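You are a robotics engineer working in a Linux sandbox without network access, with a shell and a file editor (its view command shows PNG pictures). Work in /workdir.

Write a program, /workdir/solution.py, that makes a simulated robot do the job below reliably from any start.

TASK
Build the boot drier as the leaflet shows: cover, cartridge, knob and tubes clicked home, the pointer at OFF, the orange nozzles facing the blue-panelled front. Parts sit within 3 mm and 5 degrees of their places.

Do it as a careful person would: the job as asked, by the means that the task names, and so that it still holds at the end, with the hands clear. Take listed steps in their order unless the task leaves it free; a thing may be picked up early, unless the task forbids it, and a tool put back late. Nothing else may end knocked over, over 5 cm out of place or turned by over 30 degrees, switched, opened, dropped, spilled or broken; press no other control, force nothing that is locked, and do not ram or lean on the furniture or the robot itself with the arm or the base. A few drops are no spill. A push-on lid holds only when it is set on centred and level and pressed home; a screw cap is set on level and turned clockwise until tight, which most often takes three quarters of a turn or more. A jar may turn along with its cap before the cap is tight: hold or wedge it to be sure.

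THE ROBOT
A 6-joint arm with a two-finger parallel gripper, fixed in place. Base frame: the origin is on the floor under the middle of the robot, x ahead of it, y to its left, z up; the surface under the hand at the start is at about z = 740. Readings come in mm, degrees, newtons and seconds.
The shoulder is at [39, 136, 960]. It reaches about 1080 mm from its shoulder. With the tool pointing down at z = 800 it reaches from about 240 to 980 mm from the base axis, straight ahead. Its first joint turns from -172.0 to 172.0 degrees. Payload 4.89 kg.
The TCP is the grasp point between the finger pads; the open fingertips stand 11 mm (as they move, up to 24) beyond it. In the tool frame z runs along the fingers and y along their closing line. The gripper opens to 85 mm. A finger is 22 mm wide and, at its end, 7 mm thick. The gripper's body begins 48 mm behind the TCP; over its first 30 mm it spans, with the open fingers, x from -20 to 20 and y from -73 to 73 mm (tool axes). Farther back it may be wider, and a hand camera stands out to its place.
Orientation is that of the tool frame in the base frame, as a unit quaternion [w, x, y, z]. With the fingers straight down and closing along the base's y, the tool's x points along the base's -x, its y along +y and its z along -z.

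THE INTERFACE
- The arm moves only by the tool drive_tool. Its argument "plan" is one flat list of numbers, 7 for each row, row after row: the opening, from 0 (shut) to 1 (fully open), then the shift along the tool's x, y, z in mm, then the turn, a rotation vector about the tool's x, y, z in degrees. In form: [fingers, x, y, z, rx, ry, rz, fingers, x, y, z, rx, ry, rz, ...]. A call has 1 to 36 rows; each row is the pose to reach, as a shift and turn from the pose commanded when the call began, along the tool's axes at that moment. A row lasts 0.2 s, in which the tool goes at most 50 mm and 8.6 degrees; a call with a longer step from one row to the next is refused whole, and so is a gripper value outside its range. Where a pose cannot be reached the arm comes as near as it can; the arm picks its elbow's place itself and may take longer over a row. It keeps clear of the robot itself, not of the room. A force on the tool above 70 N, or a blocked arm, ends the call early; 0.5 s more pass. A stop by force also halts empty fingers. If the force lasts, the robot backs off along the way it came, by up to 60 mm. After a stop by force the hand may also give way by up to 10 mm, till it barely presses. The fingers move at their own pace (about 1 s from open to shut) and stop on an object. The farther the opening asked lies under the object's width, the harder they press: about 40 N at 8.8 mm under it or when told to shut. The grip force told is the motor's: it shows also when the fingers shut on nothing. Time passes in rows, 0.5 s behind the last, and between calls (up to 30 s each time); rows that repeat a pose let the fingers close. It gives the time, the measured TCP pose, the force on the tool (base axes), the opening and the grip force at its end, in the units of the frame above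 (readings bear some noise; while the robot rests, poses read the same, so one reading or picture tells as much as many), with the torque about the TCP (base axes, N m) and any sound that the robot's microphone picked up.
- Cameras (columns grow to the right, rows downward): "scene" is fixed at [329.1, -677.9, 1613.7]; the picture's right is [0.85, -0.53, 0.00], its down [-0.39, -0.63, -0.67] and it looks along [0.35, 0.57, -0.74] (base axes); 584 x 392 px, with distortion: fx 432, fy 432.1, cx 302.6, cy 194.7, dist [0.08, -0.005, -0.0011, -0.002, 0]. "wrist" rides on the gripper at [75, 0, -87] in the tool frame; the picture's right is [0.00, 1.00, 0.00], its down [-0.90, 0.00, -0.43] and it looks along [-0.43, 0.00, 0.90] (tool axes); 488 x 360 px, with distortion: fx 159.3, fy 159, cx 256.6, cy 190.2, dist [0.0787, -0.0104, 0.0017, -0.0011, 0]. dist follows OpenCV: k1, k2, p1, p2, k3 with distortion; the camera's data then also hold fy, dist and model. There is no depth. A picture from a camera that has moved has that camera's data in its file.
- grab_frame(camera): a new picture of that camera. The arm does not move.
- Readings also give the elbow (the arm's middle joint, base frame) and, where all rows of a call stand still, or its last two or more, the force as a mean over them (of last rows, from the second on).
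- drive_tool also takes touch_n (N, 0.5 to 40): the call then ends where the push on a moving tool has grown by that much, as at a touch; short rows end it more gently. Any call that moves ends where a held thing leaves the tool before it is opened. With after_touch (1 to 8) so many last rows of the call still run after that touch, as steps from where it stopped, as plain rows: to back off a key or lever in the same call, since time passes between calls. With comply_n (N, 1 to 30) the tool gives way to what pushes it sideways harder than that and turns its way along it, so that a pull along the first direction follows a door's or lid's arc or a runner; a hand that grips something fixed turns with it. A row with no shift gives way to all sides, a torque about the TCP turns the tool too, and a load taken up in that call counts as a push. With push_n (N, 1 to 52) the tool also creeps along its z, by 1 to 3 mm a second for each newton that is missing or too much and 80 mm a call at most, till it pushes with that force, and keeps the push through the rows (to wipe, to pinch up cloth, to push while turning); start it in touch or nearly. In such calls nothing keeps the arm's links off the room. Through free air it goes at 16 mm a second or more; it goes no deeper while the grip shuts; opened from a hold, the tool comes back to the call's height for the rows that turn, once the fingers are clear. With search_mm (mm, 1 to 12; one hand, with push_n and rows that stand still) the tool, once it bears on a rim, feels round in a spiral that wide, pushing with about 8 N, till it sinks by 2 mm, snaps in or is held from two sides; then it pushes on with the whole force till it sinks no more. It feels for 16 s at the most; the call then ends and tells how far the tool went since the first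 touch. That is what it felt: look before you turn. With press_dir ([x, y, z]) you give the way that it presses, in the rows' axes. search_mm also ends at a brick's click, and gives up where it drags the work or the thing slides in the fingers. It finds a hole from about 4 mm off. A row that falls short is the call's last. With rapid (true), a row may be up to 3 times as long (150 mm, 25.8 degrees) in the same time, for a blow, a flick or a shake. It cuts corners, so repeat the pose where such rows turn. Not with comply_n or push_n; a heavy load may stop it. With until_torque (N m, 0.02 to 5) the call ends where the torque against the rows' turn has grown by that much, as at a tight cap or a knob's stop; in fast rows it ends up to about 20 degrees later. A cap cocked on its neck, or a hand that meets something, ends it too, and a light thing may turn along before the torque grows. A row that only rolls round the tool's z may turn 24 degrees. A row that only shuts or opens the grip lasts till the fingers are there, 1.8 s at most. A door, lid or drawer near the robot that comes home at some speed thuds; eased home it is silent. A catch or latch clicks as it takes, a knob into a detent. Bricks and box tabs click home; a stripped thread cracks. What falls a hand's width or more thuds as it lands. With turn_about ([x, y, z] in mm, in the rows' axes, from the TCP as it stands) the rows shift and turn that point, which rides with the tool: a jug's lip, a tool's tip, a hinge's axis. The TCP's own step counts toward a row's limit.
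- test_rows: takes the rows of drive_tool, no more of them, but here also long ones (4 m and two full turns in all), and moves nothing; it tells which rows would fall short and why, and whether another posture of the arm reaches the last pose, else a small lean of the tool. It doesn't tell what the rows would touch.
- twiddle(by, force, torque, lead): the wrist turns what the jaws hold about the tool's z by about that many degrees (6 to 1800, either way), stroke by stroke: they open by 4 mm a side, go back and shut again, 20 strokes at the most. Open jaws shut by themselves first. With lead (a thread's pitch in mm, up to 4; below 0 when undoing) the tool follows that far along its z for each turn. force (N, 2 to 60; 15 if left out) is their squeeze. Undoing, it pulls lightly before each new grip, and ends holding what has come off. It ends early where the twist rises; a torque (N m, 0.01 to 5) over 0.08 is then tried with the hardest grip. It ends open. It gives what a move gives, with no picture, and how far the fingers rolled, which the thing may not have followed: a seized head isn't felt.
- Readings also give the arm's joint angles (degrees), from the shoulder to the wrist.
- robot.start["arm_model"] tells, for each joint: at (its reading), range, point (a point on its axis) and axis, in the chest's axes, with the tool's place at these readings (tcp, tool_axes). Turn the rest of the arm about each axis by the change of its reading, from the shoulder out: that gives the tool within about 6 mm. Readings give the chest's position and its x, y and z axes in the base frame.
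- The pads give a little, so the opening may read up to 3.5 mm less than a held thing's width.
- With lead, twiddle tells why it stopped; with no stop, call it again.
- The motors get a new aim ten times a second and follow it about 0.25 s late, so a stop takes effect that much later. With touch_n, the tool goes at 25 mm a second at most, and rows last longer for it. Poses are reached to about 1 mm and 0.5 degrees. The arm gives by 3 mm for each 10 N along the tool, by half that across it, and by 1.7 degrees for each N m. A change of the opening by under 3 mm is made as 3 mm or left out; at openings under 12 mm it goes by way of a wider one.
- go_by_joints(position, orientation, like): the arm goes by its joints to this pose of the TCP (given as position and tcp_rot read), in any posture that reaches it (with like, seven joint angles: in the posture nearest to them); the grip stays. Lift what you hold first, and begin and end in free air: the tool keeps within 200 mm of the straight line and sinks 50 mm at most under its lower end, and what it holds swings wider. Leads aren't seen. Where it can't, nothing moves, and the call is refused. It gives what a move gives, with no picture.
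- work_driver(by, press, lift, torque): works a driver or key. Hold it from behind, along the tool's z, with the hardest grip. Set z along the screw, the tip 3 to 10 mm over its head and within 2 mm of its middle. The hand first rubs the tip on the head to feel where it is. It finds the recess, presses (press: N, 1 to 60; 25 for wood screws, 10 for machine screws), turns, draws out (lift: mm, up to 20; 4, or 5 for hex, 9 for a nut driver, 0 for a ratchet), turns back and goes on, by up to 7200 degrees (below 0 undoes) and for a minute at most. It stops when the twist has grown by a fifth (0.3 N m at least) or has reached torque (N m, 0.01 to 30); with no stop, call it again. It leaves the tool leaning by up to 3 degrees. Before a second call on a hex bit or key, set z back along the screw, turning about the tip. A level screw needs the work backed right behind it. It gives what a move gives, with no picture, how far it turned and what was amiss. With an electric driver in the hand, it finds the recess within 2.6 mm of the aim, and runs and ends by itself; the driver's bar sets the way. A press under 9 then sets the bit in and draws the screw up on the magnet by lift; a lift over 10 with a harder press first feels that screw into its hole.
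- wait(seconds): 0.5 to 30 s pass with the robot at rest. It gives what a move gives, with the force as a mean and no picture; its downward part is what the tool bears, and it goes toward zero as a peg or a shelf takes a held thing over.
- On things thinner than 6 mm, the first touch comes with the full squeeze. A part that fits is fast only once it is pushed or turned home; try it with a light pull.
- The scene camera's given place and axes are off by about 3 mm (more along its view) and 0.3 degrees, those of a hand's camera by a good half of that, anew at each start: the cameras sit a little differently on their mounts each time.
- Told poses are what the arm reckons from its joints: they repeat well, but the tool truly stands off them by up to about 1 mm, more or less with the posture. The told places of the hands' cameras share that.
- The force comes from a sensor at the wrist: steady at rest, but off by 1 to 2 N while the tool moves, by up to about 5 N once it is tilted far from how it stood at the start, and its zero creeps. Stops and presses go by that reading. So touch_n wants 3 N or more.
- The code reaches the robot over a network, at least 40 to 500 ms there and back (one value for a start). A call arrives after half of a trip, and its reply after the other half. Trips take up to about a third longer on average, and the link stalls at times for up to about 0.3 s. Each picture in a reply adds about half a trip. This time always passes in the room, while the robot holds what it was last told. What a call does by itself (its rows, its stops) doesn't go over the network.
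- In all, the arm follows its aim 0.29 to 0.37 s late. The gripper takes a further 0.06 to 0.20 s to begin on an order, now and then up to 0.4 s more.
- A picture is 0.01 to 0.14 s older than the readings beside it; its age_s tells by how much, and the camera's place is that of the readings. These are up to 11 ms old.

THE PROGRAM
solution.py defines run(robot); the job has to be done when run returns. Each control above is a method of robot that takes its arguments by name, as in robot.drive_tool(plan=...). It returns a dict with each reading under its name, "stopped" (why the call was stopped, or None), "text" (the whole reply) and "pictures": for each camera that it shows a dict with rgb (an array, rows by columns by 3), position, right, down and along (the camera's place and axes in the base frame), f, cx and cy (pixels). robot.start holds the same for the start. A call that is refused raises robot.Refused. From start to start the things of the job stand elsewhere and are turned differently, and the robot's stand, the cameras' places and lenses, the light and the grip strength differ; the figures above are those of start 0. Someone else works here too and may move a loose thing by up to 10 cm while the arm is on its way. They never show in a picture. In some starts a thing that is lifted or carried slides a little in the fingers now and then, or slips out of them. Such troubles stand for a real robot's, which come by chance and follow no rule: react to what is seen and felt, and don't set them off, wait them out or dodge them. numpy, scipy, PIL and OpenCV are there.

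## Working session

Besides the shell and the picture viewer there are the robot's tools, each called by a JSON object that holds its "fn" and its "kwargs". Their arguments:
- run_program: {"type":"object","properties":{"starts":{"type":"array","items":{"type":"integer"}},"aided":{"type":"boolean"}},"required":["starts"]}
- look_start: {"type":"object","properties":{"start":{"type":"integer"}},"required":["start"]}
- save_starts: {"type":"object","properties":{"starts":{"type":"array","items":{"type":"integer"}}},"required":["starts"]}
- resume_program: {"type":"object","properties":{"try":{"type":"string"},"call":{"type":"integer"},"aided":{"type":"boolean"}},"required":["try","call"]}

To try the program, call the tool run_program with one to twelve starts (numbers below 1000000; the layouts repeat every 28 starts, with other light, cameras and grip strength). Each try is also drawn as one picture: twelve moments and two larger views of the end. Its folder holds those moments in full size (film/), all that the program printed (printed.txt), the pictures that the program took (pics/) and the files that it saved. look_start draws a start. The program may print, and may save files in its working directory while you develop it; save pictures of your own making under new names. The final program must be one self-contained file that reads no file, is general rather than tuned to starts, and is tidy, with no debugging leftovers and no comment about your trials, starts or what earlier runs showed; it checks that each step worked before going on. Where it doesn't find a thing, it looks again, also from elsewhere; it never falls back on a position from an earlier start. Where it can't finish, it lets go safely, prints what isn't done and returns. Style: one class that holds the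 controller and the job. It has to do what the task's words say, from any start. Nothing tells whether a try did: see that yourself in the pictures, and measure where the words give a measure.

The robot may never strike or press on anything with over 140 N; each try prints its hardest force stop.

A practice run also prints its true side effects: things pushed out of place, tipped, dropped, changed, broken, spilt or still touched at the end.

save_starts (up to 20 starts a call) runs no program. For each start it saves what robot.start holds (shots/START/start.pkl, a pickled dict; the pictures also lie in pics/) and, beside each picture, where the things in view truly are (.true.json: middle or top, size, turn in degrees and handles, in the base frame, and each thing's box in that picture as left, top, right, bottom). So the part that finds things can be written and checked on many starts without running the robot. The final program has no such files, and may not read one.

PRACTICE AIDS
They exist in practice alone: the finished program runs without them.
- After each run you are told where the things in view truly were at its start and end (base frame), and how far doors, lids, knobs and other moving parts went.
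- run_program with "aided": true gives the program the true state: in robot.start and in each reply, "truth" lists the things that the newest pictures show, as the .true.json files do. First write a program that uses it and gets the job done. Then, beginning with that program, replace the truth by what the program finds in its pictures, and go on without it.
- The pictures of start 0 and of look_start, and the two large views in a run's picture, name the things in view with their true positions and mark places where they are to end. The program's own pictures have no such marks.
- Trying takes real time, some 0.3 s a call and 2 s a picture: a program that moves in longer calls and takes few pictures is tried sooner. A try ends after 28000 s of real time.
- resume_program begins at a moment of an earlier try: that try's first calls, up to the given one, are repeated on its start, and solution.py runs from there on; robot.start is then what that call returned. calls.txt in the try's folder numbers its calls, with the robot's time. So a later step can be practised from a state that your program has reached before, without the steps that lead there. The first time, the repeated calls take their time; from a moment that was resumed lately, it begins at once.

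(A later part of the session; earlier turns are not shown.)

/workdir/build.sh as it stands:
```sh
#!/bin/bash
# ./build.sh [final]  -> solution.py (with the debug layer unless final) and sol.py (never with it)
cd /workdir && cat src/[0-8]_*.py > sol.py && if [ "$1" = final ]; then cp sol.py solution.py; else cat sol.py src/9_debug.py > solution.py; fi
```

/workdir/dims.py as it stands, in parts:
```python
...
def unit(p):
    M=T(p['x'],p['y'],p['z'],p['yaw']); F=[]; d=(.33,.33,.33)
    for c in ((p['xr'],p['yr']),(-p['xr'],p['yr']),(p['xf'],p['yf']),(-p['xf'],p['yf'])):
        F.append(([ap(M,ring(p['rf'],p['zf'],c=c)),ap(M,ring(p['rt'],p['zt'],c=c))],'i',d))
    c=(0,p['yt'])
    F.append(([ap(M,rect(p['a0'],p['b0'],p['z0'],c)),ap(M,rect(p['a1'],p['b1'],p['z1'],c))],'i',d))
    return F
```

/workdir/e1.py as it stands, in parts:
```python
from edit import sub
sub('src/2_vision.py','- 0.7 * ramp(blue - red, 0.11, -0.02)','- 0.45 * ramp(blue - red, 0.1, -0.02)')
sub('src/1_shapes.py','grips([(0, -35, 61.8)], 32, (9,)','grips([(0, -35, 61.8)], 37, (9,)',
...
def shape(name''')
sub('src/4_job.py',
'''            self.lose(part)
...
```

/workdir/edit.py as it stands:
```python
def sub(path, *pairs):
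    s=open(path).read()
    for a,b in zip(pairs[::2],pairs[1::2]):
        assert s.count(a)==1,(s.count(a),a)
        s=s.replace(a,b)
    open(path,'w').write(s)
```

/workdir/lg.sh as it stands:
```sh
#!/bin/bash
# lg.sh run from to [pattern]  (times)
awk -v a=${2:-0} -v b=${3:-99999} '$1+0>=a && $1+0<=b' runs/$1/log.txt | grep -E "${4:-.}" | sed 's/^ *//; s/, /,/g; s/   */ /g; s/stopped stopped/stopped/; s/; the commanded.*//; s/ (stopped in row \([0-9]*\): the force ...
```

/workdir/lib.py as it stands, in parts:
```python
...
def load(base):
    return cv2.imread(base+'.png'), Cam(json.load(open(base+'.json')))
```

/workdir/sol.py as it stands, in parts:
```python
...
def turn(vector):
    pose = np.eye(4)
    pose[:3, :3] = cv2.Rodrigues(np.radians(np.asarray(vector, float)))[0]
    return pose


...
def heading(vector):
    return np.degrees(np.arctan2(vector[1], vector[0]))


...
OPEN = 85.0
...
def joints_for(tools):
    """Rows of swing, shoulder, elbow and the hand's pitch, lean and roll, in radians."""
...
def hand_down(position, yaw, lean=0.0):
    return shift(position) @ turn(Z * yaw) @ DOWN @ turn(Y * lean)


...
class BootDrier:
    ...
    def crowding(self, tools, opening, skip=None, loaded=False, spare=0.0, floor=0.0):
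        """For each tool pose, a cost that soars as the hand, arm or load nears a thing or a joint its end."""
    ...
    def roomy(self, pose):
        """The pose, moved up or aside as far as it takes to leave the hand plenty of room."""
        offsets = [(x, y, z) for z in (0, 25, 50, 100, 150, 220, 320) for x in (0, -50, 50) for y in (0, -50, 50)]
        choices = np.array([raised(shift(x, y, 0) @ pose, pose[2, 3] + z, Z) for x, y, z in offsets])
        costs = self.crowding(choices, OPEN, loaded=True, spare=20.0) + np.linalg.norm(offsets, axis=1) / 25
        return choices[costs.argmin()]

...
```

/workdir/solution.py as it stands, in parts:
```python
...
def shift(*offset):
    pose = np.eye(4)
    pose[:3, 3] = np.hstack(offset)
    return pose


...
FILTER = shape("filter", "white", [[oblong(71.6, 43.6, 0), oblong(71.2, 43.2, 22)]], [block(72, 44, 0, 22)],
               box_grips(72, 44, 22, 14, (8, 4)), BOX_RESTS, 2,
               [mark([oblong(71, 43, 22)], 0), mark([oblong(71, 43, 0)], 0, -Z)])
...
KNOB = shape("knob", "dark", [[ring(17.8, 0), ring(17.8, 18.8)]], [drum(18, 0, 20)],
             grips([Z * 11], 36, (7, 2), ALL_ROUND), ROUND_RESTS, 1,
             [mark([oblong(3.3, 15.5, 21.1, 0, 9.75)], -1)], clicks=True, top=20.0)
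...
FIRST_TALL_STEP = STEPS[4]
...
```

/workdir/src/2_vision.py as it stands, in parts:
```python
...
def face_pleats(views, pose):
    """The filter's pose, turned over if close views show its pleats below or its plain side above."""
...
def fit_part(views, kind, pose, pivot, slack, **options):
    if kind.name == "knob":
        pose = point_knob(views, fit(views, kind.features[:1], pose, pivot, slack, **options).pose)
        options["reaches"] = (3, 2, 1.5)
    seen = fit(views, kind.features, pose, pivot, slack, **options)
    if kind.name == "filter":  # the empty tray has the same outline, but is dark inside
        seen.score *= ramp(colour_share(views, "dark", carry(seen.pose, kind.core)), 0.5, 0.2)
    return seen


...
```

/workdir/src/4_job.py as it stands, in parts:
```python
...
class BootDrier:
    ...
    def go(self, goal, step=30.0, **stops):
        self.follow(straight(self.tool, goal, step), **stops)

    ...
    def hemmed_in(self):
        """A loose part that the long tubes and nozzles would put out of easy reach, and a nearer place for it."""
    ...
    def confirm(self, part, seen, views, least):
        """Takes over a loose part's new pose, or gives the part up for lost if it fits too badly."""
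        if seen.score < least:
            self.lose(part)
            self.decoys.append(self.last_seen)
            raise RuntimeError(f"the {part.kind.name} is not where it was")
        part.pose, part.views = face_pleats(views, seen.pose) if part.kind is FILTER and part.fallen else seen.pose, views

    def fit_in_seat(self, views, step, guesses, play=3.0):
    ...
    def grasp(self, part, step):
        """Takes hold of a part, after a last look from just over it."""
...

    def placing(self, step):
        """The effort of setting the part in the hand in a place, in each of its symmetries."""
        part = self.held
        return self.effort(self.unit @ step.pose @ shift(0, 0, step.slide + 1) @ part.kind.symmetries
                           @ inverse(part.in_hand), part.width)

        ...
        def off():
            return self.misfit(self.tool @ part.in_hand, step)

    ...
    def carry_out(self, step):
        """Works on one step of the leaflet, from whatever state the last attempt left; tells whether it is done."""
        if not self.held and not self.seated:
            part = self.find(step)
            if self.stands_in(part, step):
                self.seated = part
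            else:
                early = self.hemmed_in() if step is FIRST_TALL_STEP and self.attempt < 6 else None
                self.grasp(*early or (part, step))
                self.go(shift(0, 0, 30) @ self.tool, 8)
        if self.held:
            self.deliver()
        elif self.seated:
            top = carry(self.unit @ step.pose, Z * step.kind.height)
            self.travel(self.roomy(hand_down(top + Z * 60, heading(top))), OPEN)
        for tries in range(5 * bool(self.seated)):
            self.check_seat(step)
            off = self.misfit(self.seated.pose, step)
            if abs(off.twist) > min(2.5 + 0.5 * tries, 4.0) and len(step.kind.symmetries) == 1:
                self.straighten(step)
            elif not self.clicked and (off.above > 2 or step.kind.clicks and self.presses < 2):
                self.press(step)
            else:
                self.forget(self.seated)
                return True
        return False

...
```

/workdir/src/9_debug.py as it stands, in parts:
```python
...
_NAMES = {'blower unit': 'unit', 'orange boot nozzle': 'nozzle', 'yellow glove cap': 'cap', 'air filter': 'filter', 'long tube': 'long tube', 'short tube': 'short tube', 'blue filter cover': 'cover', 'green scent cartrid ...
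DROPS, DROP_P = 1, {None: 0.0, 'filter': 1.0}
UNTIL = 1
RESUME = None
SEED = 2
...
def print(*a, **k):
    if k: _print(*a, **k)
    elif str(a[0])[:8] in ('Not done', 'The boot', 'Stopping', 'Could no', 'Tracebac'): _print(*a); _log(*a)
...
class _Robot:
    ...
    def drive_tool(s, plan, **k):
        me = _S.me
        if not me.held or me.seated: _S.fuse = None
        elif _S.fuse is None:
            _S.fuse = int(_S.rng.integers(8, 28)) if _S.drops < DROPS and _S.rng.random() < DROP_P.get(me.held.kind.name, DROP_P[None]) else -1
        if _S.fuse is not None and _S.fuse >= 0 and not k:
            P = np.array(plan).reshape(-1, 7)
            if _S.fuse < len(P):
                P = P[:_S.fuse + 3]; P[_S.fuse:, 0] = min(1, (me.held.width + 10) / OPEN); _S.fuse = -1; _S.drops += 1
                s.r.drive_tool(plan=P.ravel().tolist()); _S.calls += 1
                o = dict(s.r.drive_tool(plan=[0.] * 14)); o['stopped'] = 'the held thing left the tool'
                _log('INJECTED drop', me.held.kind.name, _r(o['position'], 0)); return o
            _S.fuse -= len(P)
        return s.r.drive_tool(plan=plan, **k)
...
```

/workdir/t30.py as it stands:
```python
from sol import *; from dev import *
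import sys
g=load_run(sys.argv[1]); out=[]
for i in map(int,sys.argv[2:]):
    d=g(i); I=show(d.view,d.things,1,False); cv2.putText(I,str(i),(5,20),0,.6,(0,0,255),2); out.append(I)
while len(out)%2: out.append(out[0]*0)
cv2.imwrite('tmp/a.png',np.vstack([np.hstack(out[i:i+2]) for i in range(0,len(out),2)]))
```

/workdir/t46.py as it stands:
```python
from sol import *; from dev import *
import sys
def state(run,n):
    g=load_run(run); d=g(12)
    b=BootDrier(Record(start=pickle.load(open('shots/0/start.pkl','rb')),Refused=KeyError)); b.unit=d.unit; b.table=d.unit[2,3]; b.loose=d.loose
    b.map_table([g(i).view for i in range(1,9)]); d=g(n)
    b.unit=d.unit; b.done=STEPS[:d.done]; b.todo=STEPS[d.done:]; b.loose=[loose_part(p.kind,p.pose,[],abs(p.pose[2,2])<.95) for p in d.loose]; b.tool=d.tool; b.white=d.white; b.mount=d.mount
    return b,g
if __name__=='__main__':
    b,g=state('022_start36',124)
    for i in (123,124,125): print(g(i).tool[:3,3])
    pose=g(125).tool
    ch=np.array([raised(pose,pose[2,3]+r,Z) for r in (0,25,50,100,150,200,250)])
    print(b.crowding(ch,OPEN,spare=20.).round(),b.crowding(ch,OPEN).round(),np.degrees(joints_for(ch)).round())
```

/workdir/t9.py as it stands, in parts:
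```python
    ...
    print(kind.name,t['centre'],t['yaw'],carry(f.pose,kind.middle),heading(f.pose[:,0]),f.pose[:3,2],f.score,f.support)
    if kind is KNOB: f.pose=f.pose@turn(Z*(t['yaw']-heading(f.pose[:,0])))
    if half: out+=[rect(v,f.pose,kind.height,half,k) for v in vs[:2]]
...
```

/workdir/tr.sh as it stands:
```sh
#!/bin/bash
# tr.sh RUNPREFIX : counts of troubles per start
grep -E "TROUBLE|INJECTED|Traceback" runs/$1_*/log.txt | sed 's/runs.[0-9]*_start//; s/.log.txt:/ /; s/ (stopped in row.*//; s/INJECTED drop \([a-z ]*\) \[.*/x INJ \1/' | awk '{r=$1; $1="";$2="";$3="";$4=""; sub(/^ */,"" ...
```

```bash
cd /workdir; python - <<'E'
from edit import sub
sub('src/2_vision.py',
"""    if kind.name == "filter":  # the empty tray has the same outline, but is dark inside
""",
"""    if kind is FILTER and abs(seen.pose[2, 2]) > 0.9:  # the empty tray has the same outline, but is dark inside
""",
"""    if kind.name == "knob":""", """    if kind is KNOB:""")
sub('src/4_job.py',
"""        part.pose, part.views = face_pleats(views, seen.pose) if part.kind is FILTER and part.fallen else seen.pose, views
""",
"""        part.pose = face_pleats(views, seen.pose) if part.kind is FILTER and part.fallen else seen.pose
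        part.views = views
        if seen.score > 0.65:
            self.decoys = []
""",
"""                early = self.hemmed_in() if step is FIRST_TALL_STEP and self.attempt < 6 else None
                self.grasp(*early or (part, step))
                self.go(shift(0, 0, 30) @ self.tool, 8)
        if self.held:
""",
"""                early = self.hemmed_in() if step is FIRST_TALL_STEP and self.attempt < 6 else None
                self.lift(*early or (part, step))
        elif self.seated and self.presses > 3:
            self.lift(self.seated, step)
        presses_due = 2 if step.kind.clicks else 0 if self.held else 1
        if self.held:
""",
"""(off.above > 2 or step.kind.clicks and self.presses < 2):""", """(off.above > 2 or self.presses < presses_due):""",
"""    def placing(self, step):""",
"""    def lift(self, part, step):
        self.grasp(part, step)
        self.go(shift(0, 0, 30) @ self.tool, 8)

    def placing(self, step):""")
sub('src/9_debug.py', "DROPS, DROP_P = 1, {None: 0.0, 'filter': 1.0}", "DROPS, DROP_P = 0, {None: 0.25, 'filter': 0.3, 'long tube': 0.15, 'knob': 0.2}", "UNTIL = 1\n", "UNTIL = 12\n", "integers(8, 28)", "integers(10, 45)")
E
./build.sh; python -c "import solution"; cp solution.py tmp/sol_030.py
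```

```text
(no output)
```

{"fn": "run_program", "kwargs": {"starts": [62,63,64,65,66,67,68,69,70,71,72,73], "aided": true}}

```text
start 62: the program ran to its end; ended at 669 s after 266 calls; force stops 0; side effects: none; picture: runs/030_start62/film.png
truly, at the start (base frame, mm): blower unit middle [580.0, -242.0, 783.0], turned -180.0 degrees; orange boot nozzle middle [709.0, 65.0, 788.0], turned -91.0 degrees; orange boot nozzle middle [653.0, -482.0, 788.0], turned -94.0 degrees; yellow glove cap middle [756.0, -89.0, 767.0], turned -170.0 degrees; yellow glove cap middle [728.0, -579.0, 767.0], turned 90.0 degrees; air filter middle [550.0, -587.0, 751.0], turned 30.0 degrees; long tube middle [802.0, 63.0, 822.0], turned -91.0 degrees; long tube middle [745.0, -488.0, 822.0], turned -94.0 degrees; short tube middle [800.0, -11.0, 792.0], turned -91.0 degrees; short tube middle [750.0, -414.0, 792.0], turned -94.0 degrees; blue filter cover middle [586.0, 32.0, 762.0], turned -91.0 degrees; green scent cartridge middle [595.0, -404.0, 771.0], turned -94.0 degrees; timer knob middle [527.0, -381.0, 758.0], turned 172.0 degrees; cover board middle [686.0, 29.0, 752.0], turned -91.0 degrees
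truly, at the end (base frame, mm): blower unit middle [579.0, -242.0, 783.0], turned -180.0 degrees; orange boot nozzle middle [474.0, -276.0, 976.0], turned 179.0 degrees; orange boot nozzle middle [684.0, -276.0, 976.0], turned 180.0 degrees; yellow glove cap middle [691.0, -190.0, 904.0], turned 122.0 degrees; yellow glove cap middle [467.0, -191.0, 904.0], turned 169.0 degrees; air filter middle [580.0, -286.0, 817.0], turned 0.0 degrees; long tube middle [474.0, -293.0, 880.0], turned -138.0 degrees; long tube middle [684.0, -293.0, 880.0], turned -90.0 degrees; short tube middle [691.0, -191.0, 850.0], turned -90.0 degrees; short tube middle [467.0, -191.0, 850.0], turned -122.0 degrees; blue filter cover middle [579.0, -286.0, 820.0], turned 180.0 degrees; green scent cartridge middle [615.0, -196.0, 829.0], turned -79.0 degrees; timer knob middle [543.0, -196.0, 816.0], turned 180.0 degrees
The boot drier is built.

start 63: the program ran to its end; ended at 869 s after 347 calls; force stops 0; side effects: none; picture: runs/030_start63/film.png
truly, at the start (base frame, mm): blower unit middle [664.0, -165.0, 783.0], turned 174.0 degrees; orange boot nozzle middle [714.0, 73.0, 788.0], turned -87.0 degrees; orange boot nozzle middle [658.0, -440.0, 788.0], turned -91.0 degrees; yellow glove cap middle [893.0, 70.0, 767.0], turned -166.0 degrees; yellow glove cap middle [706.0, -543.0, 767.0], turned 49.0 degrees; air filter middle [495.0, -458.0, 759.0], turned 63.0 degrees; long tube middle [806.0, 78.0, 822.0], turned -87.0 degrees; long tube middle [750.0, -442.0, 822.0], turned -91.0 degrees; short tube middle [810.0, 4.0, 792.0], turned -87.0 degrees; short tube middle [752.0, -368.0, 792.0], turned -91.0 degrees; blue filter cover middle [593.0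, 30.0, 762.0], turned -87.0 degrees; green scent cartridge middle [614.0, -368.0, 763.0], turned 49.0 degrees; timer knob middle [527.0, -363.0, 758.0], turned -91.0 degrees; cover board middle [693.0, 35.0, 752.0], turned -87.0 degrees; blue side brush middle [650.0, 221.0, 773.0], turned -90.0 degrees
truly, at the end (base frame, mm): blower unit middle [664.0, -165.0, 783.0], turned 174.0 degrees; orange boot nozzle middle [556.0, -190.0, 976.0], turned 174.0 degrees; orange boot nozzle middle [765.0, -210.0, 976.0], turned 175.0 degrees; yellow glove cap middle [780.0, -126.0, 904.0], turned 160.0 degrees; yellow glove cap middle [557.0, -104.0, 904.0], turned 146.0 degrees; air filter middle [659.0, -210.0, 817.0], turned 174.0 degrees; long tube middle [554.0, -206.0, 880.0], turned -124.0 degrees; long tube middle [763.0, -227.0, 880.0], turned -84.0 degrees; short tube middle [780.0, -126.0, 850.0], turned -91.0 degrees; short tube middle [557.0, -104.0, 850.0], turned -96.0 degrees; blue filter cover middle [659.0, -210.0, 820.0], turned 174.0 degrees; green scent cartridge middle [704.0, -124.0, 829.0], turned -159.0 degrees; timer knob middle [632.0, -117.0, 816.0], turned 174.0 degrees
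The boot drier is built.

start 64: the program ran to its end; ended at 793 s after 328 calls; force stops 1, the hardest at 70 N; side effects: none; picture: runs/030_start64/film.png
truly, at the start (base frame, mm): blower unit middle [437.0, -210.0, 783.0], turned -4.0 degrees; orange boot nozzle middle [582.0, 172.0, 788.0], turned -86.0 degrees; orange boot nozzle middle [683.0, -439.0, 788.0], turned -90.0 degrees; yellow glove cap middle [638.0, -198.0, 767.0], turned 67.0 degrees; yellow glove cap middle [665.0, -118.0, 767.0], turned 41.0 degrees; air filter middle [405.0, -381.0, 751.0], turned -93.0 degrees; long tube middle [674.0, 178.0, 822.0], turned -86.0 degrees; long tube middle [775.0, -439.0, 822.0], turned -90.0 degrees; short tube middle [679.0, 104.0, 792.0], turned -86.0 degrees; short tube middle [775.0, -365.0, 792.0], turned -90.0 degrees; blue filter cover middle [458.0, 114.0, 762.0], turned -83.0 degrees; green scent cartridge middle [620.0, -365.0, 771.0], turned -90.0 degrees; timer knob middle [550.0, -365.0, 758.0], turned -90.0 degrees; cover board middle [561.0, 134.0, 752.0], turned -86.0 degrees; blue side brush middle [600.0, 271.0, 773.0], turned -90.0 degrees
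truly, at the end (base frame, mm): blower unit middle [436.0, -211.0, 783.0], turned -4.0 degrees; orange boot nozzle middle [334.0, -169.0, 976.0], turned -5.0 degrees; orange boot nozzle middle [543.0, -185.0, 976.0], turned -4.0 degrees; yellow glove cap middle [320.0, -253.0, 904.0], turned 30.0 degrees; yellow glove cap middle [544.0, -270.0, 904.0], turned -130.0 degrees; air filter middle [439.0, -167.0, 817.0], turned -4.0 degrees; long tube middle [335.0, -152.0, 880.0], turned -138.0 degrees; long tube middle [545.0, -168.0, 880.0], turned -86.0 degrees; short tube middle [544.0, -270.0, 850.0], turned -132.0 degrees; short tube middle [321.0, -253.0, 850.0], turned -106.0 degrees; blue filter cover middle [439.0, -167.0, 820.0], turned 176.0 degrees; green scent cartridge middle [397.0, -254.0, 829.0], turned -107.0 degrees; timer knob middle [468.0, -259.0, 816.0], turned -4.0 degrees
The boot drier is built.

start 65: the program ran to its end; ended at 787 s after 321 calls; force stops 0; side effects: none; picture: runs/030_start65/film.png
truly, at the start (base frame, mm): blower unit middle [575.0, -318.0, 783.0], turned -175.0 degrees; orange boot nozzle middle [610.0, -77.0, 788.0], turned -92.0 degrees; orange boot nozzle middle [636.0, -633.0, 788.0], turned -92.0 degrees; yellow glove cap middle [796.0, -58.0, 767.0], turned -108.0 degrees; yellow glove cap middle [410.0, -647.0, 767.0], turned -64.0 degrees; air filter middle [348.0, -418.0, 751.0], turned -119.0 degrees; long tube middle [703.0, -80.0, 822.0], turned -92.0 degrees; long tube middle [728.0, -636.0, 822.0], turned -92.0 degrees; short tube middle [700.0, -154.0, 792.0], turned -92.0 degrees; short tube middle [731.0, -562.0, 792.0], turned -92.0 degrees; blue filter cover middle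 [506.0, -121.0, 762.0], turned 116.0 degrees; green scent cartridge middle [566.0, -542.0, 763.0], turned 49.0 degrees; timer knob middle [506.0, -555.0, 758.0], turned -92.0 degrees
truly, at the end (base frame, mm): blower unit middle [575.0, -318.0, 783.0], turned -175.0 degrees; orange boot nozzle middle [474.0, -362.0, 976.0], turned -174.0 degrees; orange boot nozzle middle [683.0, -342.0, 976.0], turned -175.0 degrees; yellow glove cap middle [682.0, -256.0, 904.0], turned -164.0 degrees; yellow glove cap middle [459.0, -278.0, 904.0], turned 63.0 degrees; air filter middle [579.0, -362.0, 817.0], turned -174.0 degrees; long tube middle [685.0, -359.0, 880.0], turned -122.0 degrees; long tube middle [476.0, -379.0, 880.0], turned -94.0 degrees; short tube middle [682.0, -257.0, 850.0], turned -97.0 degrees; short tube middle [459.0, -278.0, 850.0], turned -141.0 degrees; blue filter cover middle [580.0, -362.0, 820.0], turned -175.0 degrees; green scent cartridge middle [607.0, -269.0, 829.0], turned 112.0 degrees; timer knob middle [535.0, -276.0, 816.0], turned -173.0 degrees
The boot drier is built.

start 66: the program ran to its end; ended at 1060 s after 444 calls; force stops 4, the hardest at 393 N; side effects: none; picture: runs/030_start66/film.png
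truly, at the start (base frame, mm): blower unit middle [460.0, -235.0, 783.0], turned -1.0 degrees; orange boot nozzle middle [622.0, 80.0, 788.0], turned -91.0 degrees; orange boot nozzle middle [640.0, -583.0, 788.0], turned -86.0 degrees; yellow glove cap middle [904.0, 26.0, 767.0], turned 154.0 degrees; yellow glove cap middle [724.0, -239.0, 767.0], turned 78.0 degrees; air filter middle [299.0, -555.0, 751.0], turned 128.0 degrees; long tube middle [714.0, 79.0, 822.0], turned -91.0 degrees; long tube middle [732.0, -577.0, 822.0], turned -86.0 degrees; short tube middle [713.0, 5.0, 792.0], turned -91.0 degrees; short tube middle [727.0, -503.0, 792.0], turned -86.0 degrees; blue filter cover middle [499.0, 45.0, 762.0], turned -91.0 degrees; green scent cartridge middle [573.0, -514.0, 771.0], turned -86.0 degrees; timer knob middle [517.0, -497.0, 758.0], turned 87.0 degrees
truly, at the end (base frame, mm): blower unit middle [460.0, -236.0, 783.0], turned -1.0 degrees; orange boot nozzle middle [566.0, -204.0, 976.0], turned -1.0 degrees; orange boot nozzle middle [355.0, -199.0, 976.0], turned -2.0 degrees; yellow glove cap middle [929.0, 102.0, 767.0], turned 153.0 degrees; yellow glove cap middle [347.0, -284.0, 904.0], turned 8.0 degrees; air filter middle [461.0, -192.0, 817.0], turned 179.0 degrees; long tube middle [356.0, -182.0, 880.0], turned -134.0 degrees; long tube middle [566.0, -187.0, 880.0], turned -68.0 degrees; short tube middle [571.0, -289.0, 850.0], turned -165.0 degrees; short tube middle [347.0, -284.0, 850.0], turned -23.0 degrees; blue filter cover middle [461.0, -191.0, 820.0], turned 179.0 degrees; green scent cartridge middle [423.0, -281.0, 829.0], turned -88.0 degrees; timer knob middle [495.0, -282.0, 816.0], turned -1.0 degrees
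Stopping: the cap could not be fitted
Not done: cap

start 67: the program ran to its end; ended at 790 s after 319 calls; force stops 0; side effects: none; picture: runs/030_start67/film.png
truly, at the start (base frame, mm): blower unit middle [500.0, -247.0, 783.0], turned 92.0 degrees; orange boot nozzle middle [605.0, 61.0, 788.0], turned -92.0 degrees; orange boot nozzle middle [640.0, -555.0, 788.0], turned -89.0 degrees; yellow glove cap middle [658.0, -280.0, 767.0], turned -51.0 degrees; yellow glove cap middle [857.0, -592.0, 767.0], turned -115.0 degrees; air filter middle [292.0, -391.0, 751.0], turned -120.0 degrees; long tube middle [697.0, 59.0, 822.0], turned -92.0 degrees; long tube middle [733.0, -553.0, 822.0], turned -89.0 degrees; short tube middle [695.0, -15.0, 792.0], turned -92.0 degrees; short tube middle [731.0, -479.0, 792.0], turned -89.0 degrees; blue filter cover middle [482.0, 28.0, 762.0], turned -92.0 degrees; green scent cartridge middle [583.0, -464.0, 763.0], turned -95.0 degrees; timer knob middle [506.0, -483.0, 758.0], turned -89.0 degrees; blue side brush middle [550.0, 171.0, 773.0], turned -90.0 degrees; blue side brush middle [550.0, 259.0, 773.0], turned -90.0 degrees; side brush board middle [550.0, 215.0, 755.0], turned -90.0 degrees
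truly, at the end (base frame, mm): blower unit middle [500.0, -247.0, 783.0], turned 92.0 degrees; orange boot nozzle middle [463.0, -143.0, 976.0], turned 90.0 degrees; orange boot nozzle middle [468.0, -353.0, 976.0], turned 90.0 degrees; yellow glove cap middle [553.0, -358.0, 904.0], turned -62.0 degrees; yellow glove cap middle [547.0, -134.0, 904.0], turned -90.0 degrees; air filter middle [455.0, -248.0, 817.0], turned -88.0 degrees; long tube middle [445.0, -143.0, 880.0], turned -129.0 degrees; long tube middle [451.0, -353.0, 880.0], turned -110.0 degrees; short tube middle [547.0, -133.0, 850.0], turned -110.0 degrees; short tube middle [554.0, -357.0, 850.0], turned -108.0 degrees; blue filter cover middle [455.0, -248.0, 820.0], turned -88.0 degrees; green scent cartridge middle [546.0, -281.0, 829.0], turned 30.0 degrees; timer knob middle [544.0, -209.0, 816.0], turned 93.0 degrees
The boot drier is built.

start 68: the program ran to its end; ended at 792 s after 327 calls; force stops 0; side effects: none; picture: runs/030_start68/film.png
truly, at the start (base frame, mm): blower unit middle [470.0, -477.0, 783.0], turned -127.0 degrees; orange boot nozzle middle [775.0, -337.0, 788.0], turned -132.0 degrees; orange boot nozzle middle [349.0, -758.0, 788.0], turned -135.0 degrees; yellow glove cap middle [421.0, -202.0, 767.0], turned 148.0 degrees; yellow glove cap middle [326.0, -857.0, 767.0], turned 36.0 degrees; air filter middle [160.0, -725.0, 751.0], turned -113.0 degrees; long tube middle [843.0, -398.0, 822.0], turned -132.0 degrees; long tube middle [414.0, -823.0, 822.0], turned -135.0 degrees; short tube middle [794.0, -453.0, 792.0], turned -132.0 degrees; short tube middle [467.0, -771.0, 792.0], turned -135.0 degrees; blue filter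 cover middle [642.0, -290.0, 762.0], turned -90.0 degrees; green scent cartridge middle [339.0, -654.0, 763.0], turned -128.0 degrees; timer knob middle [308.0, -612.0, 758.0], turned -135.0 degrees
truly, at the end (base frame, mm): blower unit middle [470.0, -477.0, 783.0], turned -127.0 degrees; orange boot nozzle middle [561.0, -415.0, 976.0], turned -127.0 degrees; orange boot nozzle middle [434.0, -582.0, 976.0], turned -127.0 degrees; yellow glove cap middle [498.0, -358.0, 904.0], turned 1.0 degrees; yellow glove cap middle [362.0, -535.0, 904.0], turned 166.0 degrees; air filter middle [505.0, -504.0, 817.0], turned -127.0 degrees; long tube middle [574.0, -425.0, 880.0], turned -154.0 degrees; long tube middle [447.0, -592.0, 880.0], turned -124.0 degrees; short tube middle [498.0, -357.0, 850.0], turned -151.0 degrees; short tube middle [362.0, -535.0, 850.0], turned -143.0 degrees; blue filter cover middle [505.0, -504.0, 820.0], turned -127.0 degrees; green scent cartridge middle [456.0, -420.0, 829.0], turned 100.0 degrees; timer knob middle [412.0, -478.0, 816.0], turned -129.0 degrees
The boot drier is built.

start 69: the program ran to its end; ended at 705 s after 288 calls; force stops 1, the hardest at 95 N; side effects: none; picture: runs/030_start69/film.png
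truly, at the start (base frame, mm): blower unit middle [570.0, -260.0, 783.0], turned -89.0 degrees; orange boot nozzle middle [579.0, 50.0, 788.0], turned -93.0 degrees; orange boot nozzle middle [567.0, -569.0, 788.0], turned -88.0 degrees; yellow glove cap middle [718.0, -253.0, 767.0], turned -49.0 degrees; yellow glove cap middle [730.0, -424.0, 767.0], turned 3.0 degrees; air filter middle [402.0, -338.0, 751.0], turned 58.0 degrees; long tube middle [671.0, 45.0, 822.0], turned -93.0 degrees; long tube middle [659.0, -566.0, 822.0], turned -88.0 degrees; short tube middle [667.0, -29.0, 792.0], turned -93.0 degrees; short tube middle [656.0, -492.0, 792.0], turned -88.0 degrees; blue filter cover middle [438.0, 32.0, 762.0], turned -37.0 degrees; green scent cartridge middle [501.0, -498.0, 771.0], turned -88.0 degrees; timer knob middle [432.0, -501.0, 758.0], turned -88.0 degrees; cover board middle [554.0, 15.0, 752.0], turned -93.0 degrees; blue side brush middle [550.0, 171.0, 773.0], turned -90.0 degrees
truly, at the end (base frame, mm): blower unit middle [570.0, -260.0, 783.0], turned -89.0 degrees; orange boot nozzle middle [603.0, -155.0, 976.0], turned -90.0 degrees; orange boot nozzle middle [606.0, -365.0, 976.0], turned -89.0 degrees; yellow glove cap middle [518.0, -149.0, 904.0], turned 41.0 degrees; yellow glove cap middle [522.0, -373.0, 904.0], turned -27.0 degrees; air filter middle [615.0, -260.0, 817.0], turned 91.0 degrees; long tube middle [620.0, -155.0, 880.0], turned -120.0 degrees; long tube middle [623.0, -365.0, 880.0], turned -73.0 degrees; short tube middle [518.0, -149.0, 850.0], turned -70.0 degrees; short tube middle [521.0, -373.0, 850.0], turned -84.0 degrees; blue filter cover middle [615.0, -260.0, 820.0], turned -89.0 degrees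; green scent cartridge middle [524.0, -225.0, 829.0], turned -69.0 degrees; timer knob middle [525.0, -297.0, 816.0], turned -90.0 degrees
The boot drier is built.

start 70: the program ran to its end; ended at 836 s after 308 calls; force stops 0; side effects: none; picture: runs/030_start70/film.png
truly, at the start (base frame, mm): blower unit middle [453.0, -277.0, 783.0], turned -17.0 degrees; orange boot nozzle middle [563.0, 20.0, 788.0], turned -91.0 degrees; orange boot nozzle middle [564.0, -595.0, 788.0], turned -92.0 degrees; yellow glove cap middle [691.0, -169.0, 767.0], turned 166.0 degrees; yellow glove cap middle [800.0, -549.0, 767.0], turned 44.0 degrees; air filter middle [626.0, -688.0, 751.0], turned 147.0 degrees; long tube middle [656.0, 20.0, 822.0], turned -91.0 degrees; long tube middle [656.0, -599.0, 822.0], turned -92.0 degrees; short tube middle [655.0, -54.0, 792.0], turned -91.0 degrees; short tube middle [659.0, -525.0, 792.0], turned -92.0 degrees; blue filter cover middle [453.0, 4.0, 762.0], turned -42.0 degrees; green scent cartridge middle [504.0, -519.0, 771.0], turned -92.0 degrees; timer knob middle [434.0, -517.0, 758.0], turned -92.0 degrees; cover board middle [540.0, -16.0, 752.0], turned -91.0 degrees; filter board middle [542.0, -558.0, 752.0], turned -92.0 degrees
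truly, at the end (base frame, mm): blower unit middle [453.0, -277.0, 783.0], turned -17.0 degrees; orange boot nozzle middle [362.0, -215.0, 976.0], turned -17.0 degrees; orange boot nozzle middle [563.0, -274.0, 976.0], turned -17.0 degrees; yellow glove cap middle [546.0, -358.0, 904.0], turned -123.0 degrees; yellow glove cap middle [331.0, -294.0, 904.0], turned -2.0 degrees; air filter middle [465.0, -235.0, 817.0], turned 163.0 degrees; long tube middle [367.0, -198.0, 880.0], turned -131.0 degrees; long tube middle [568.0, -258.0, 880.0], turned -79.0 degrees; short tube middle [546.0, -358.0, 850.0], turned -129.0 degrees; short tube middle [331.0, -294.0, 850.0], turned -110.0 degrees; blue filter cover middle [466.0, -235.0, 820.0], turned -16.0 degrees; green scent cartridge middle [405.0, -311.0, 829.0], turned -88.0 degrees; timer knob middle [474.0, -331.0, 816.0], turned -18.0 degrees
The boot drier is built.

start 71: the program ran to its end; ended at 885 s after 389 calls; force stops 0; side effects: none; picture: runs/030_start71/film.png
truly, at the start (base frame, mm): blower unit middle [607.0, -144.0, 783.0], turned -87.0 degrees; orange boot nozzle middle [585.0, 177.0, 788.0], turned -88.0 degrees; orange boot nozzle middle [610.0, -484.0, 788.0], turned -93.0 degrees; yellow glove cap middle [779.0, 165.0, 767.0], turned 169.0 degrees; yellow glove cap middle [351.0, -131.0, 767.0], turned 128.0 degrees; air filter middle [802.0, -450.0, 751.0], turned -89.0 degrees; long tube middle [677.0, 180.0, 822.0], turned -88.0 degrees; long tube middle [703.0, -489.0, 822.0], turned -93.0 degrees; short tube middle [680.0, 106.0, 792.0], turned -88.0 degrees; short tube middle [707.0, -415.0, 792.0], turned -93.0 degrees; blue filter cover middle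 [463.0, 135.0, 762.0], turned -88.0 degrees; green scent cartridge middle [552.0, -407.0, 771.0], turned -93.0 degrees; timer knob middle [482.0, -403.0, 758.0], turned -93.0 degrees; handle board middle [510.0, -630.0, 813.0], turned 0.0 degrees; long green panel middle [510.0, -670.0, 769.0], turned 0.0 degrees; long green panel middle [510.0, -710.0, 769.0], turned 0.0 degrees
truly, at the end (base frame, mm): blower unit middle [607.0, -144.0, 783.0], turned -87.0 degrees; orange boot nozzle middle [636.0, -38.0, 976.0], turned -87.0 degrees; orange boot nozzle middle [646.0, -248.0, 976.0], turned -86.0 degrees; yellow glove cap middle [562.0, -259.0, 904.0], turned -80.0 degrees; yellow glove cap middle [551.0, -35.0, 904.0], turned -18.0 degrees; air filter middle [801.0, -412.0, 751.0], turned -90.0 degrees; long tube middle [653.0, -37.0, 880.0], turned -115.0 degrees; long tube middle [663.0, -246.0, 880.0], turned -74.0 degrees; short tube middle [551.0, -35.0, 850.0], turned -65.0 degrees; short tube middle [562.0, -258.0, 850.0], turned -91.0 degrees; blue filter cover middle [651.0, -142.0, 820.0], turned -87.0 degrees; green scent cartridge middle [560.0, -110.0, 829.0], turned -62.0 degrees; timer knob middle [563.0, -182.0, 816.0], turned -86.0 degrees
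The boot drier is built.

start 72: the program ran to its end; ended at 759 s after 311 calls; force stops 0; side effects: none; picture: runs/030_start72/film.png
truly, at the start (base frame, mm): blower unit middle [576.0, -205.0, 783.0], turned 6.0 degrees; orange boot nozzle middle [633.0, 39.0, 788.0], turned -90.0 degrees; orange boot nozzle middle [623.0, -495.0, 788.0], turned -71.0 degrees; yellow glove cap middle [752.0, 139.0, 767.0], turned 163.0 degrees; yellow glove cap middle [839.0, -551.0, 767.0], turned -36.0 degrees; air filter middle [563.0, -639.0, 751.0], turned -155.0 degrees; long tube middle [725.0, 39.0, 822.0], turned -90.0 degrees; long tube middle [711.0, -465.0, 822.0], turned -71.0 degrees; short tube middle [725.0, -35.0, 792.0], turned -90.0 degrees; short tube middle [686.0, -395.0, 792.0], turned -71.0 degrees; blue filter cover middle [510.0, 2.0, 762.0], turned -90.0 degrees; green scent cartridge middle [555.0, -431.0, 763.0], turned -14.0 degrees; timer knob middle [495.0, -466.0, 758.0], turned 127.0 degrees; filter board middle [590.0, -467.0, 752.0], turned -71.0 degrees; leaflet middle [879.0, -250.0, 873.0], turned -90.0 degrees
truly, at the end (base frame, mm): blower unit middle [576.0, -205.0, 783.0], turned 6.0 degrees; orange boot nozzle middle [467.0, -183.0, 976.0], turned 4.0 degrees; orange boot nozzle middle [676.0, -160.0, 976.0], turned 7.0 degrees; yellow glove cap middle [693.0, -243.0, 904.0], turned 135.0 degrees; yellow glove cap middle [470.0, -268.0, 904.0], turned 23.0 degrees; air filter middle [571.0, -161.0, 817.0], turned -174.0 degrees; long tube middle [466.0, -166.0, 880.0], turned -126.0 degrees; long tube middle [675.0, -143.0, 880.0], turned -57.0 degrees; short tube middle [693.0, -243.0,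 850.0], turned -148.0 degrees; short tube middle [470.0, -268.0, 850.0], turned -88.0 degrees; blue filter cover middle [571.0, -161.0, 820.0], turned -174.0 degrees; green scent cartridge middle [545.0, -255.0, 829.0], turned -121.0 degrees; timer knob middle [617.0, -247.0, 816.0], turned 9.0 degrees
The boot drier is built.

start 73: the program ran to its end; ended at 690 s after 289 calls; force stops 1, the hardest at 96 N; side effects: none; picture: runs/030_start73/film.png
truly, at the start (base frame, mm): blower unit middle [566.0, -250.0, 783.0], turned -90.0 degrees; orange boot nozzle middle [625.0, 31.0, 788.0], turned -87.0 degrees; orange boot nozzle middle [523.0, -567.0, 788.0], turned -87.0 degrees; yellow glove cap middle [731.0, 146.0, 767.0], turned 160.0 degrees; yellow glove cap middle [713.0, -304.0, 767.0], turned 151.0 degrees; air filter middle [544.0, -488.0, 759.0], turned 122.0 degrees; long tube middle [718.0, 35.0, 822.0], turned -87.0 degrees; long tube middle [615.0, -562.0, 822.0], turned -87.0 degrees; short tube middle [721.0, -38.0, 792.0], turned -87.0 degrees; short tube middle [612.0, -488.0, 792.0], turned -87.0 degrees; blue filter cover middle [515.0, -28.0, 762.0], turned -130.0 degrees; green scent cartridge middle [457.0, -496.0, 771.0], turned -87.0 degrees; timer knob middle [387.0, -499.0, 758.0], turned -87.0 degrees; filter board middle [499.0, -531.0, 752.0], turned -87.0 degrees; handle board middle [510.0, -730.0, 813.0], turned 0.0 degrees; long green panel middle [510.0, -770.0, 769.0], turned 0.0 degrees
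truly, at the end (base frame, mm): blower unit middle [565.0, -250.0, 783.0], turned -90.0 degrees; orange boot nozzle middle [600.0, -145.0, 976.0], turned -91.0 degrees; orange boot nozzle middle [599.0, -355.0, 976.0], turned -90.0 degrees; yellow glove cap middle [514.0, -362.0, 904.0], turned -99.0 degrees; yellow glove cap middle [515.0, -138.0, 904.0], turned 80.0 degrees; air filter middle [609.0, -250.0, 817.0], turned 90.0 degrees; long tube middle [617.0, -145.0, 880.0], turned -111.0 degrees; long tube middle [616.0, -355.0, 880.0], turned -84.0 degrees; short tube middle [515.0, -137.0, 850.0], turned -15.0 degrees; short tube middle [514.0, -361.0, 850.0], turned -94.0 degrees; blue filter cover middle [609.0, -250.0, 820.0], turned -90.0 degrees; green scent cartridge middle [519.0, -213.0, 829.0], turned -69.0 degrees; timer knob middle [519.0, -285.0, 816.0], turned -92.0 degrees
The boot drier is built.
```

```bash
cd /workdir; ./tr.sh 030; echo == 71; ./lg.sh 030_start71 0 260; for s in 64 69 73; do echo == $s; grep -B4 -A3 "stopped.*70 N\|stopped.*force on the tool was\|stopped.*above" runs/030_start$s/log.txt | cut -c1-200; done
```

```text
63: 1x fingers did not close on knob; 
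64: 1x cap is not where it was; 
66: 1x nozzle slipped out of fingers; 1x cap is not where it was; 15x a move was cut short; 
68: 1x fingers did not close on knob; 
71: 1x filter slipped out of fingers; 2x filter does not stand in its seat; 
== 71
49.5 c27 stock p11 [('long tube',[702.0,-492.0,823.0],0,''),('long tube',[676.0,178.0,823.0],0,''),('short tube',[706.0,-417.0,793.0],0,''),('short tube',[679.0,104.0,793.0],0,''),('nozzle',
49.5 c27 survey mount [0.6,-0.5,-0.3] [-0.22,0.14,0.11] table 740.8 unit [605.3,-145.8] -87 fixtures 8 spots 1383
49.5 c27 STEP 0 filter 0
49.5 c27 plan filter tcp [-0.0,0.0,32.7] w44 lean 0 effort 2 joints [-40.0,65.0,43.0,-0.0,-0.0,131.0] direct 0.9s
103.7 c33 inspect p12 filter [0.86,0.85,0.46,0.86,0.86,0.46,0.91] moved [0.8,0.8,0.0] err [-0.5,-1.7,0.8] yaw 179.5 tilt 0.0/0
111.5 c36 closed 43.9
117.1 c39 heard thud
117.1 c39 stopped in row 4: the held thing left the tool
118.7 c40 TROUBLE the filter slipped out of the fingers
118.7 c40 STEP 0 filter 1
148.0 c60 trace p20 from [788.0,-363.0,959.0] [([650.0,-144.0,810.0],'err [-151.1,268.4,58.7] yaw 2.8 tilt 0.5/0')]
163.5 c63 unit p21 [0.71] moved [0.1,0.2,0.6] 0.0 err [-1.7,-1.7,1.4] yaw -0.1 tilt 0.0/0
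163.5 c63 seat p21 [0.48] aside 1.3 above -0.1 tilt 1.5 twist -0.6 err [-152.0,268.9,67.3] yaw 2.3 tilt 1.5/0
170.4 c66 lower z 867.4 -> z 848.3 [-0.3,-0.2,-0.1]
173.6 c68 push 15 ['comply_n'] z 830.0 [0.7,0.0,0.0] w 0.0
177.3 c71 unit p22 [0.75] moved [-0.0,0.4,0.0] 0.04 err [-1.7,-1.3,1.5] yaw -0.1 tilt 0.0/0
177.3 c71 seat p22 [0.38] aside 1.3 above -0.0 tilt 1.5 twist -0.6 err [-152.0,269.3,67.5] yaw 2.3 tilt 1.5/0
177.3 c71 TROUBLE the filter does not stand in its seat
177.3 c71 STEP 0 filter 2
204.9 c90 trace p30 from [649.0,-143.0,818.0] [([650.0,-144.0,809.0],'err [-151.0,268.3,58.4] yaw 2.8 tilt 0.6/0')]
220.5 c93 unit p31 [0.73] moved [0.1,0.4,0.6] 0.01 err [-1.8,-1.5,1.4] yaw -0.1 tilt 0.0/0
220.5 c93 seat p31 [0.49] aside 1.2 above -0.2 tilt 1.8 twist -0.5 err [-151.8,269.2,67.2] yaw 2.4 tilt 1.8/0
227.5 c96 lower z 867.7 -> z 848.5 [0.4,-0.2,0.4]
230.7 c98 push 15 ['comply_n'] z 829.9 [-0.2,-0.5,0.6] w 0.0
234.7 c101 unit p32 [0.73] moved [-0.0,-0.1,0.2] -0.01 err [-1.8,-1.6,1.6] yaw -0.1 tilt 0.0/0
234.7 c101 seat p32 [0.39] aside 1.2 above -0.0 tilt 1.8 twist -0.5 err [-151.9,269.1,67.6] yaw 2.4 tilt 1.8/0
234.7 c101 TROUBLE the filter does not stand in its seat
234.7 c101 STEP 0 filter 3
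== 64
 210.4 c87   unit p20 [0.73] moved [-0.3, 0.2, -0.1] 0.1 err [1.1, -0.4, 0.4] yaw 0.2 tilt 0.0/0
 210.4 c87   seat p20 [0.88, 0.87] aside 0.6 above 2.8 tilt 0.4 twist 0.0  err [1.8, 0.3, 0.2] yaw 102.2 tilt 0.4/1
 217.1 c90   lower z 893.8 -> z 879.2 [-0.3, -0.4, 1.6]
 218.3 c91    heard snap
 218.3 c91    stopped stopped in row 4: the force on the tool passed its limit at 70 N (the readings are from af
 219.4 c92   push 52 ['comply_n'] z 876.1 [-0.6, 0.2, 0.5] w 0.0
 223.2 c95   unit p21 [0.72] moved [-0.1, -0.1, 0.0] 0.01 err [0.9, -0.6, 0.4] yaw 0.2 tilt 0.0/0
 223.2 c95   seat p21 [0.87] aside 0.1 above -0.0 tilt 0.1 twist 0.0 CLICKED err [1.2, -0.1, 0.4] yaw 102.8 tilt 0.1/0
== 69
== 73
```

```bash
cd /workdir; ./lg.sh 030_start66 0 1100 'STEP|plan|TROUBLE|stopped|stock|DRAG|study' | tail -n +24 | cut -c1-210; cat runs/030_start66/printed.txt
```

```text
459.5 c207 plan nozzle tcp [0.0,0.0,45.1] w41 lean 0 effort 1 joints [-54.0,58.0,55.0,0.0,-0.0,-123.0] direct 0.2s
500.4 c225 STEP 7 nozzle 0
524.4 c243 stock p56 [('nozzle',[716.0,169.0,769.0],107,'err [-2.1,-0.6,0.8] yaw -0.4 tilt 107.1/108')]
587.3 c258 study p60 nozzle best 0.7 moved [-0.0,-0.2,1.0] err [-2.1,-0.8,1.7] yaw 0.7 tilt 108.4/108
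587.3 c258 plan nozzle tcp [14.1,-38.6,63.1] w37 lean 37 effort 8 joints [-2.0,57.0,57.0,33.0,18.0,95.0] STOPOVER 1.7s
643.0 c275 STEP 7 nozzle 1
681.0 c289 study p67 nozzle best 0.76 moved [-0.2,-0.3,-1.6] err [-1.5,0.1,1.1] yaw 0.2 tilt 89.6/90
681.0 c289 plan nozzle tcp [10.0,0.0,19.0] w41 lean 45 effort 13 joints [15.0,24.0,129.0,36.0,30.0,135.0] direct 1.3s
734.1 c308 stopped in row 6: it sank and bears again,or is held from two sides
738.9 c312 STEP 8 short tube 0
738.9 c312 plan short tube tcp [-3.7,2.1,70.8] w38 lean 20 effort 3 joints [-48.0,49.0,76.0,-19.0,7.0,19.0] direct 1.5s
798.6 c331 stopped in row 6: it sank and bears again,or is held from two sides
806.1 c337 STEP 9 short tube 0
806.1 c337 plan short tube tcp [1.1,-1.9,71.3] w38 lean 10 effort 1 joints [-14.0,36.0,91.0,7.0,7.0,134.0] direct 1.8s
879.1 c359 STEP 10 cap 0
879.1 c359 plan cap tcp [1.1,-1.8,40.9] w41 lean 10 effort 4 joints [-33.0,46.0,79.0,9.0,5.0,151.0] direct 0.8s
925.8 c378 STEP 11 cap 0
925.8 c378 plan cap tcp [-1.1,1.8,40.9] w41 lean 10 effort 2 joints [-5.0,58.0,59.0,-6.0,-8.0,-52.0] direct 1.0s
945.9 c383 TROUBLE the cap is not where it was
945.9 c383 STEP 11 cap 1
973.2 c395 stock p85 [('cap',[926.0,102.0,768.0],0,'')]
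988.1 c399 study p85 cap best 0 moved [0.0,0.0,0.0] err [-2.6,-0.3,1.0] yaw 178.7 tilt 0.0/0
988.1 c399 TROUBLE a move was cut short touch row 9
988.1 c399 STEP 11 cap 2
989.4 c400 stopped in row 2: the force on the tool passed its limit at 393 N (the readings are from a
990.0 c401 stopped in row 1: the force on the tool passed its limit at 376 N (the readings are from a
990.0 c401 study p85 cap best 0 moved [0.0,0.0,0.0] err [-2.6,-0.3,1.0] yaw 178.7 tilt 0.0/0
990.0 c401 TROUBLE a move was cut short (stopped in row 2: the force on the tool passed its limit at 393 N (the readings are from after the stop)
990.0 c401 STEP 11 cap 3
991.7 c402 stopped in row 2: the force on the tool passed its limit at 236 N (the readings are from a
992.4 c403 stopped in row 1: the force on the tool passed its limit at 212 N (the readings are from a
992.4 c403 study p85 cap best 0 moved [0.0,0.0,0.0] err [-2.6,-0.3,1.0] yaw 178.7 tilt 0.0/0
992.4 c403 TROUBLE a move was cut short (stopped in row 2: the force on the tool passed its limit at 236 N (the readings are from after the stop)
992.4 c403 STEP 11 cap 4
998.8 c407 study p85 cap best 0 moved [0.0,0.0,0.0] err [-2.6,-0.3,1.0] yaw 178.7 tilt 0.0/0
998.8 c407 TROUBLE a move was cut short touch row 3
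998.8 c407 STEP 11 cap 5
1003.2 c410 study p85 cap best 0 moved [0.0,0.0,0.0] err [-2.6,-0.3,1.0] yaw 178.7 tilt 0.0/0
1003.2 c410 TROUBLE a move was cut short touch row 2
1003.2 c410 STEP 11 cap 6
1007.6 c413 study p85 cap best 0 moved [0.0,0.0,0.0] err [-2.6,-0.3,1.0] yaw 178.7 tilt 0.0/0
1007.6 c413 TROUBLE a move was cut short touch row 2
1007.6 c413 STEP 11 cap 7
1012.2 c416 study p85 cap best 0 moved [0.0,0.0,0.0] err [-2.6,-0.3,1.0] yaw 178.7 tilt 0.0/0
1012.2 c416 TROUBLE a move was cut short touch row 2
1012.2 c416 STEP 11 cap 8
1016.8 c419 study p85 cap best 0 moved [0.0,0.0,0.0] err [-2.6,-0.3,1.0] yaw 178.7 tilt 0.0/0
1016.8 c419 TROUBLE a move was cut short touch row 2
1016.8 c419 STEP 11 cap 9
1021.4 c422 study p85 cap best 0 moved [0.0,0.0,0.0] err [-2.6,-0.3,1.0] yaw 178.7 tilt 0.0/0
1021.4 c422 TROUBLE a move was cut short touch row 2
1021.4 c422 STEP 11 cap 10
1025.9 c425 study p85 cap best 0 moved [0.0,0.0,0.0] err [-2.6,-0.3,1.0] yaw 178.7 tilt 0.0/0
1025.9 c425 TROUBLE a move was cut short touch row 2
1025.9 c425 STEP 11 cap 11
1030.1 c428 study p85 cap best 0 moved [0.0,0.0,0.0] err [-2.6,-0.3,1.0] yaw 178.7 tilt 0.0/0
1030.1 c428 TROUBLE a move was cut short touch row 2
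1030.1 c428 STEP 11 cap 12
1034.6 c431 study p85 cap best 0 moved [0.0,0.0,0.0] err [-2.6,-0.3,1.0] yaw 178.7 tilt 0.0/0
1034.6 c431 TROUBLE a move was cut short touch row 2
1034.6 c431 STEP 11 cap 13
1039.0 c434 study p85 cap best 0 moved [0.0,0.0,0.0] err [-2.6,-0.3,1.0] yaw 178.7 tilt 0.0/0
1039.0 c434 TROUBLE a move was cut short touch row 2
1039.0 c434 STEP 11 cap 14
1043.5 c437 study p85 cap best 0 moved [0.0,0.0,0.0] err [-2.6,-0.3,1.0] yaw 178.7 tilt 0.0/0
1043.5 c437 TROUBLE a move was cut short touch row 2
1043.5 c437 STEP 11 cap 15
1048.0 c440 study p85 cap best 0 moved [0.0,0.0,0.0] err [-2.6,-0.3,1.0] yaw 178.7 tilt 0.0/0
1048.0 c440 TROUBLE a move was cut short touch row 2
Stopping: the cap could not be fitted
Not done: cap
```

```bash
cd /workdir; sed -n '395,404p' runs/030_start66/calls.txt | cut -c1-260; python t30.py 030_start66 82 83 84 85; python - <<'E'
from t46 import *
b,g=state('030_start66',85)
np.set_printoptions(suppress=True,precision=1,linewidth=150)
print('tool',b.tool[:3,3]); print('unit',b.unit[:3,3])
for f in b.fixtures[:2]: print(f.pose[:3,3],f.half,heading(f.pose[:,0]))
c=np.array([926,102,768.])
frame = shift(*c[:2], b.table) @ turn(Z * heading(c))
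for x,y,yaw in ((35, -100, 0), (-70, 0, 0), (35, 100, 0), (25, 0, 0)):
    p=frame @ hand_down((x, y, 130), yaw, -8)
    r=b.roomy(p)
    print(p[:3,3],r[:3,3],np.degrees(joints_for(r)[0]),b.crowding(r[None],OPEN),b.crowding(r[None],OPEN,spare=20.))
E
grep -h leaflet -r runs/030_start66/*.txt | head -2 | cut -c1-300; python - <<'E'
import json,glob
for f in glob.glob('/workdir/shots/10/pics/*.true.json'):
    for t in (lambda d: d if isinstance(d,list) else d.get('things',d))(json.load(open(f))):
        if 'leaflet' in str(t): print(t)
E
```

```text
395 973.2 s grab_frame
396 976.9 s drive_tool
397 978.7 s drive_tool
398 986.4 s drive_tool
399 988.1 s drive_tool
400 989.4 s drive_tool
401 990.0 s drive_tool
402 991.7 s drive_tool
403 992.4 s drive_tool
404 993.8 s drive_tool
tool [848.  134.1 990.5]
unit [ 458.5 -237.5  740.9]
[ 862.  -253.5  866.1] [ 15.  212.  152.5] 0.0
[ 60.   0. 525.] [130. 525.] 0.0
[971.7   6.4 870.5] [992.9  54.7 870.5] [-5.3 70.2 20.9 -7.8  1.6 11.5] [1.4] [1.9]
[856.4  94.3 870.5] [806.4  94.3 895.5] [-3.5 37.2 79.6 -7.9  1.4  9.7] [0.] [0.6]
[949.8 205.2 870.5] [949.8 205.2 870.5] [ 4.5 63.9 33.5 -8.   0.3  1.8] [0.2] [3.]
[950.8 104.7 870.5] [991.4 103.7 870.5] [-2.2 71.3 18.8 -7.9  1.2  8.4] [2.1] [2.5]
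```

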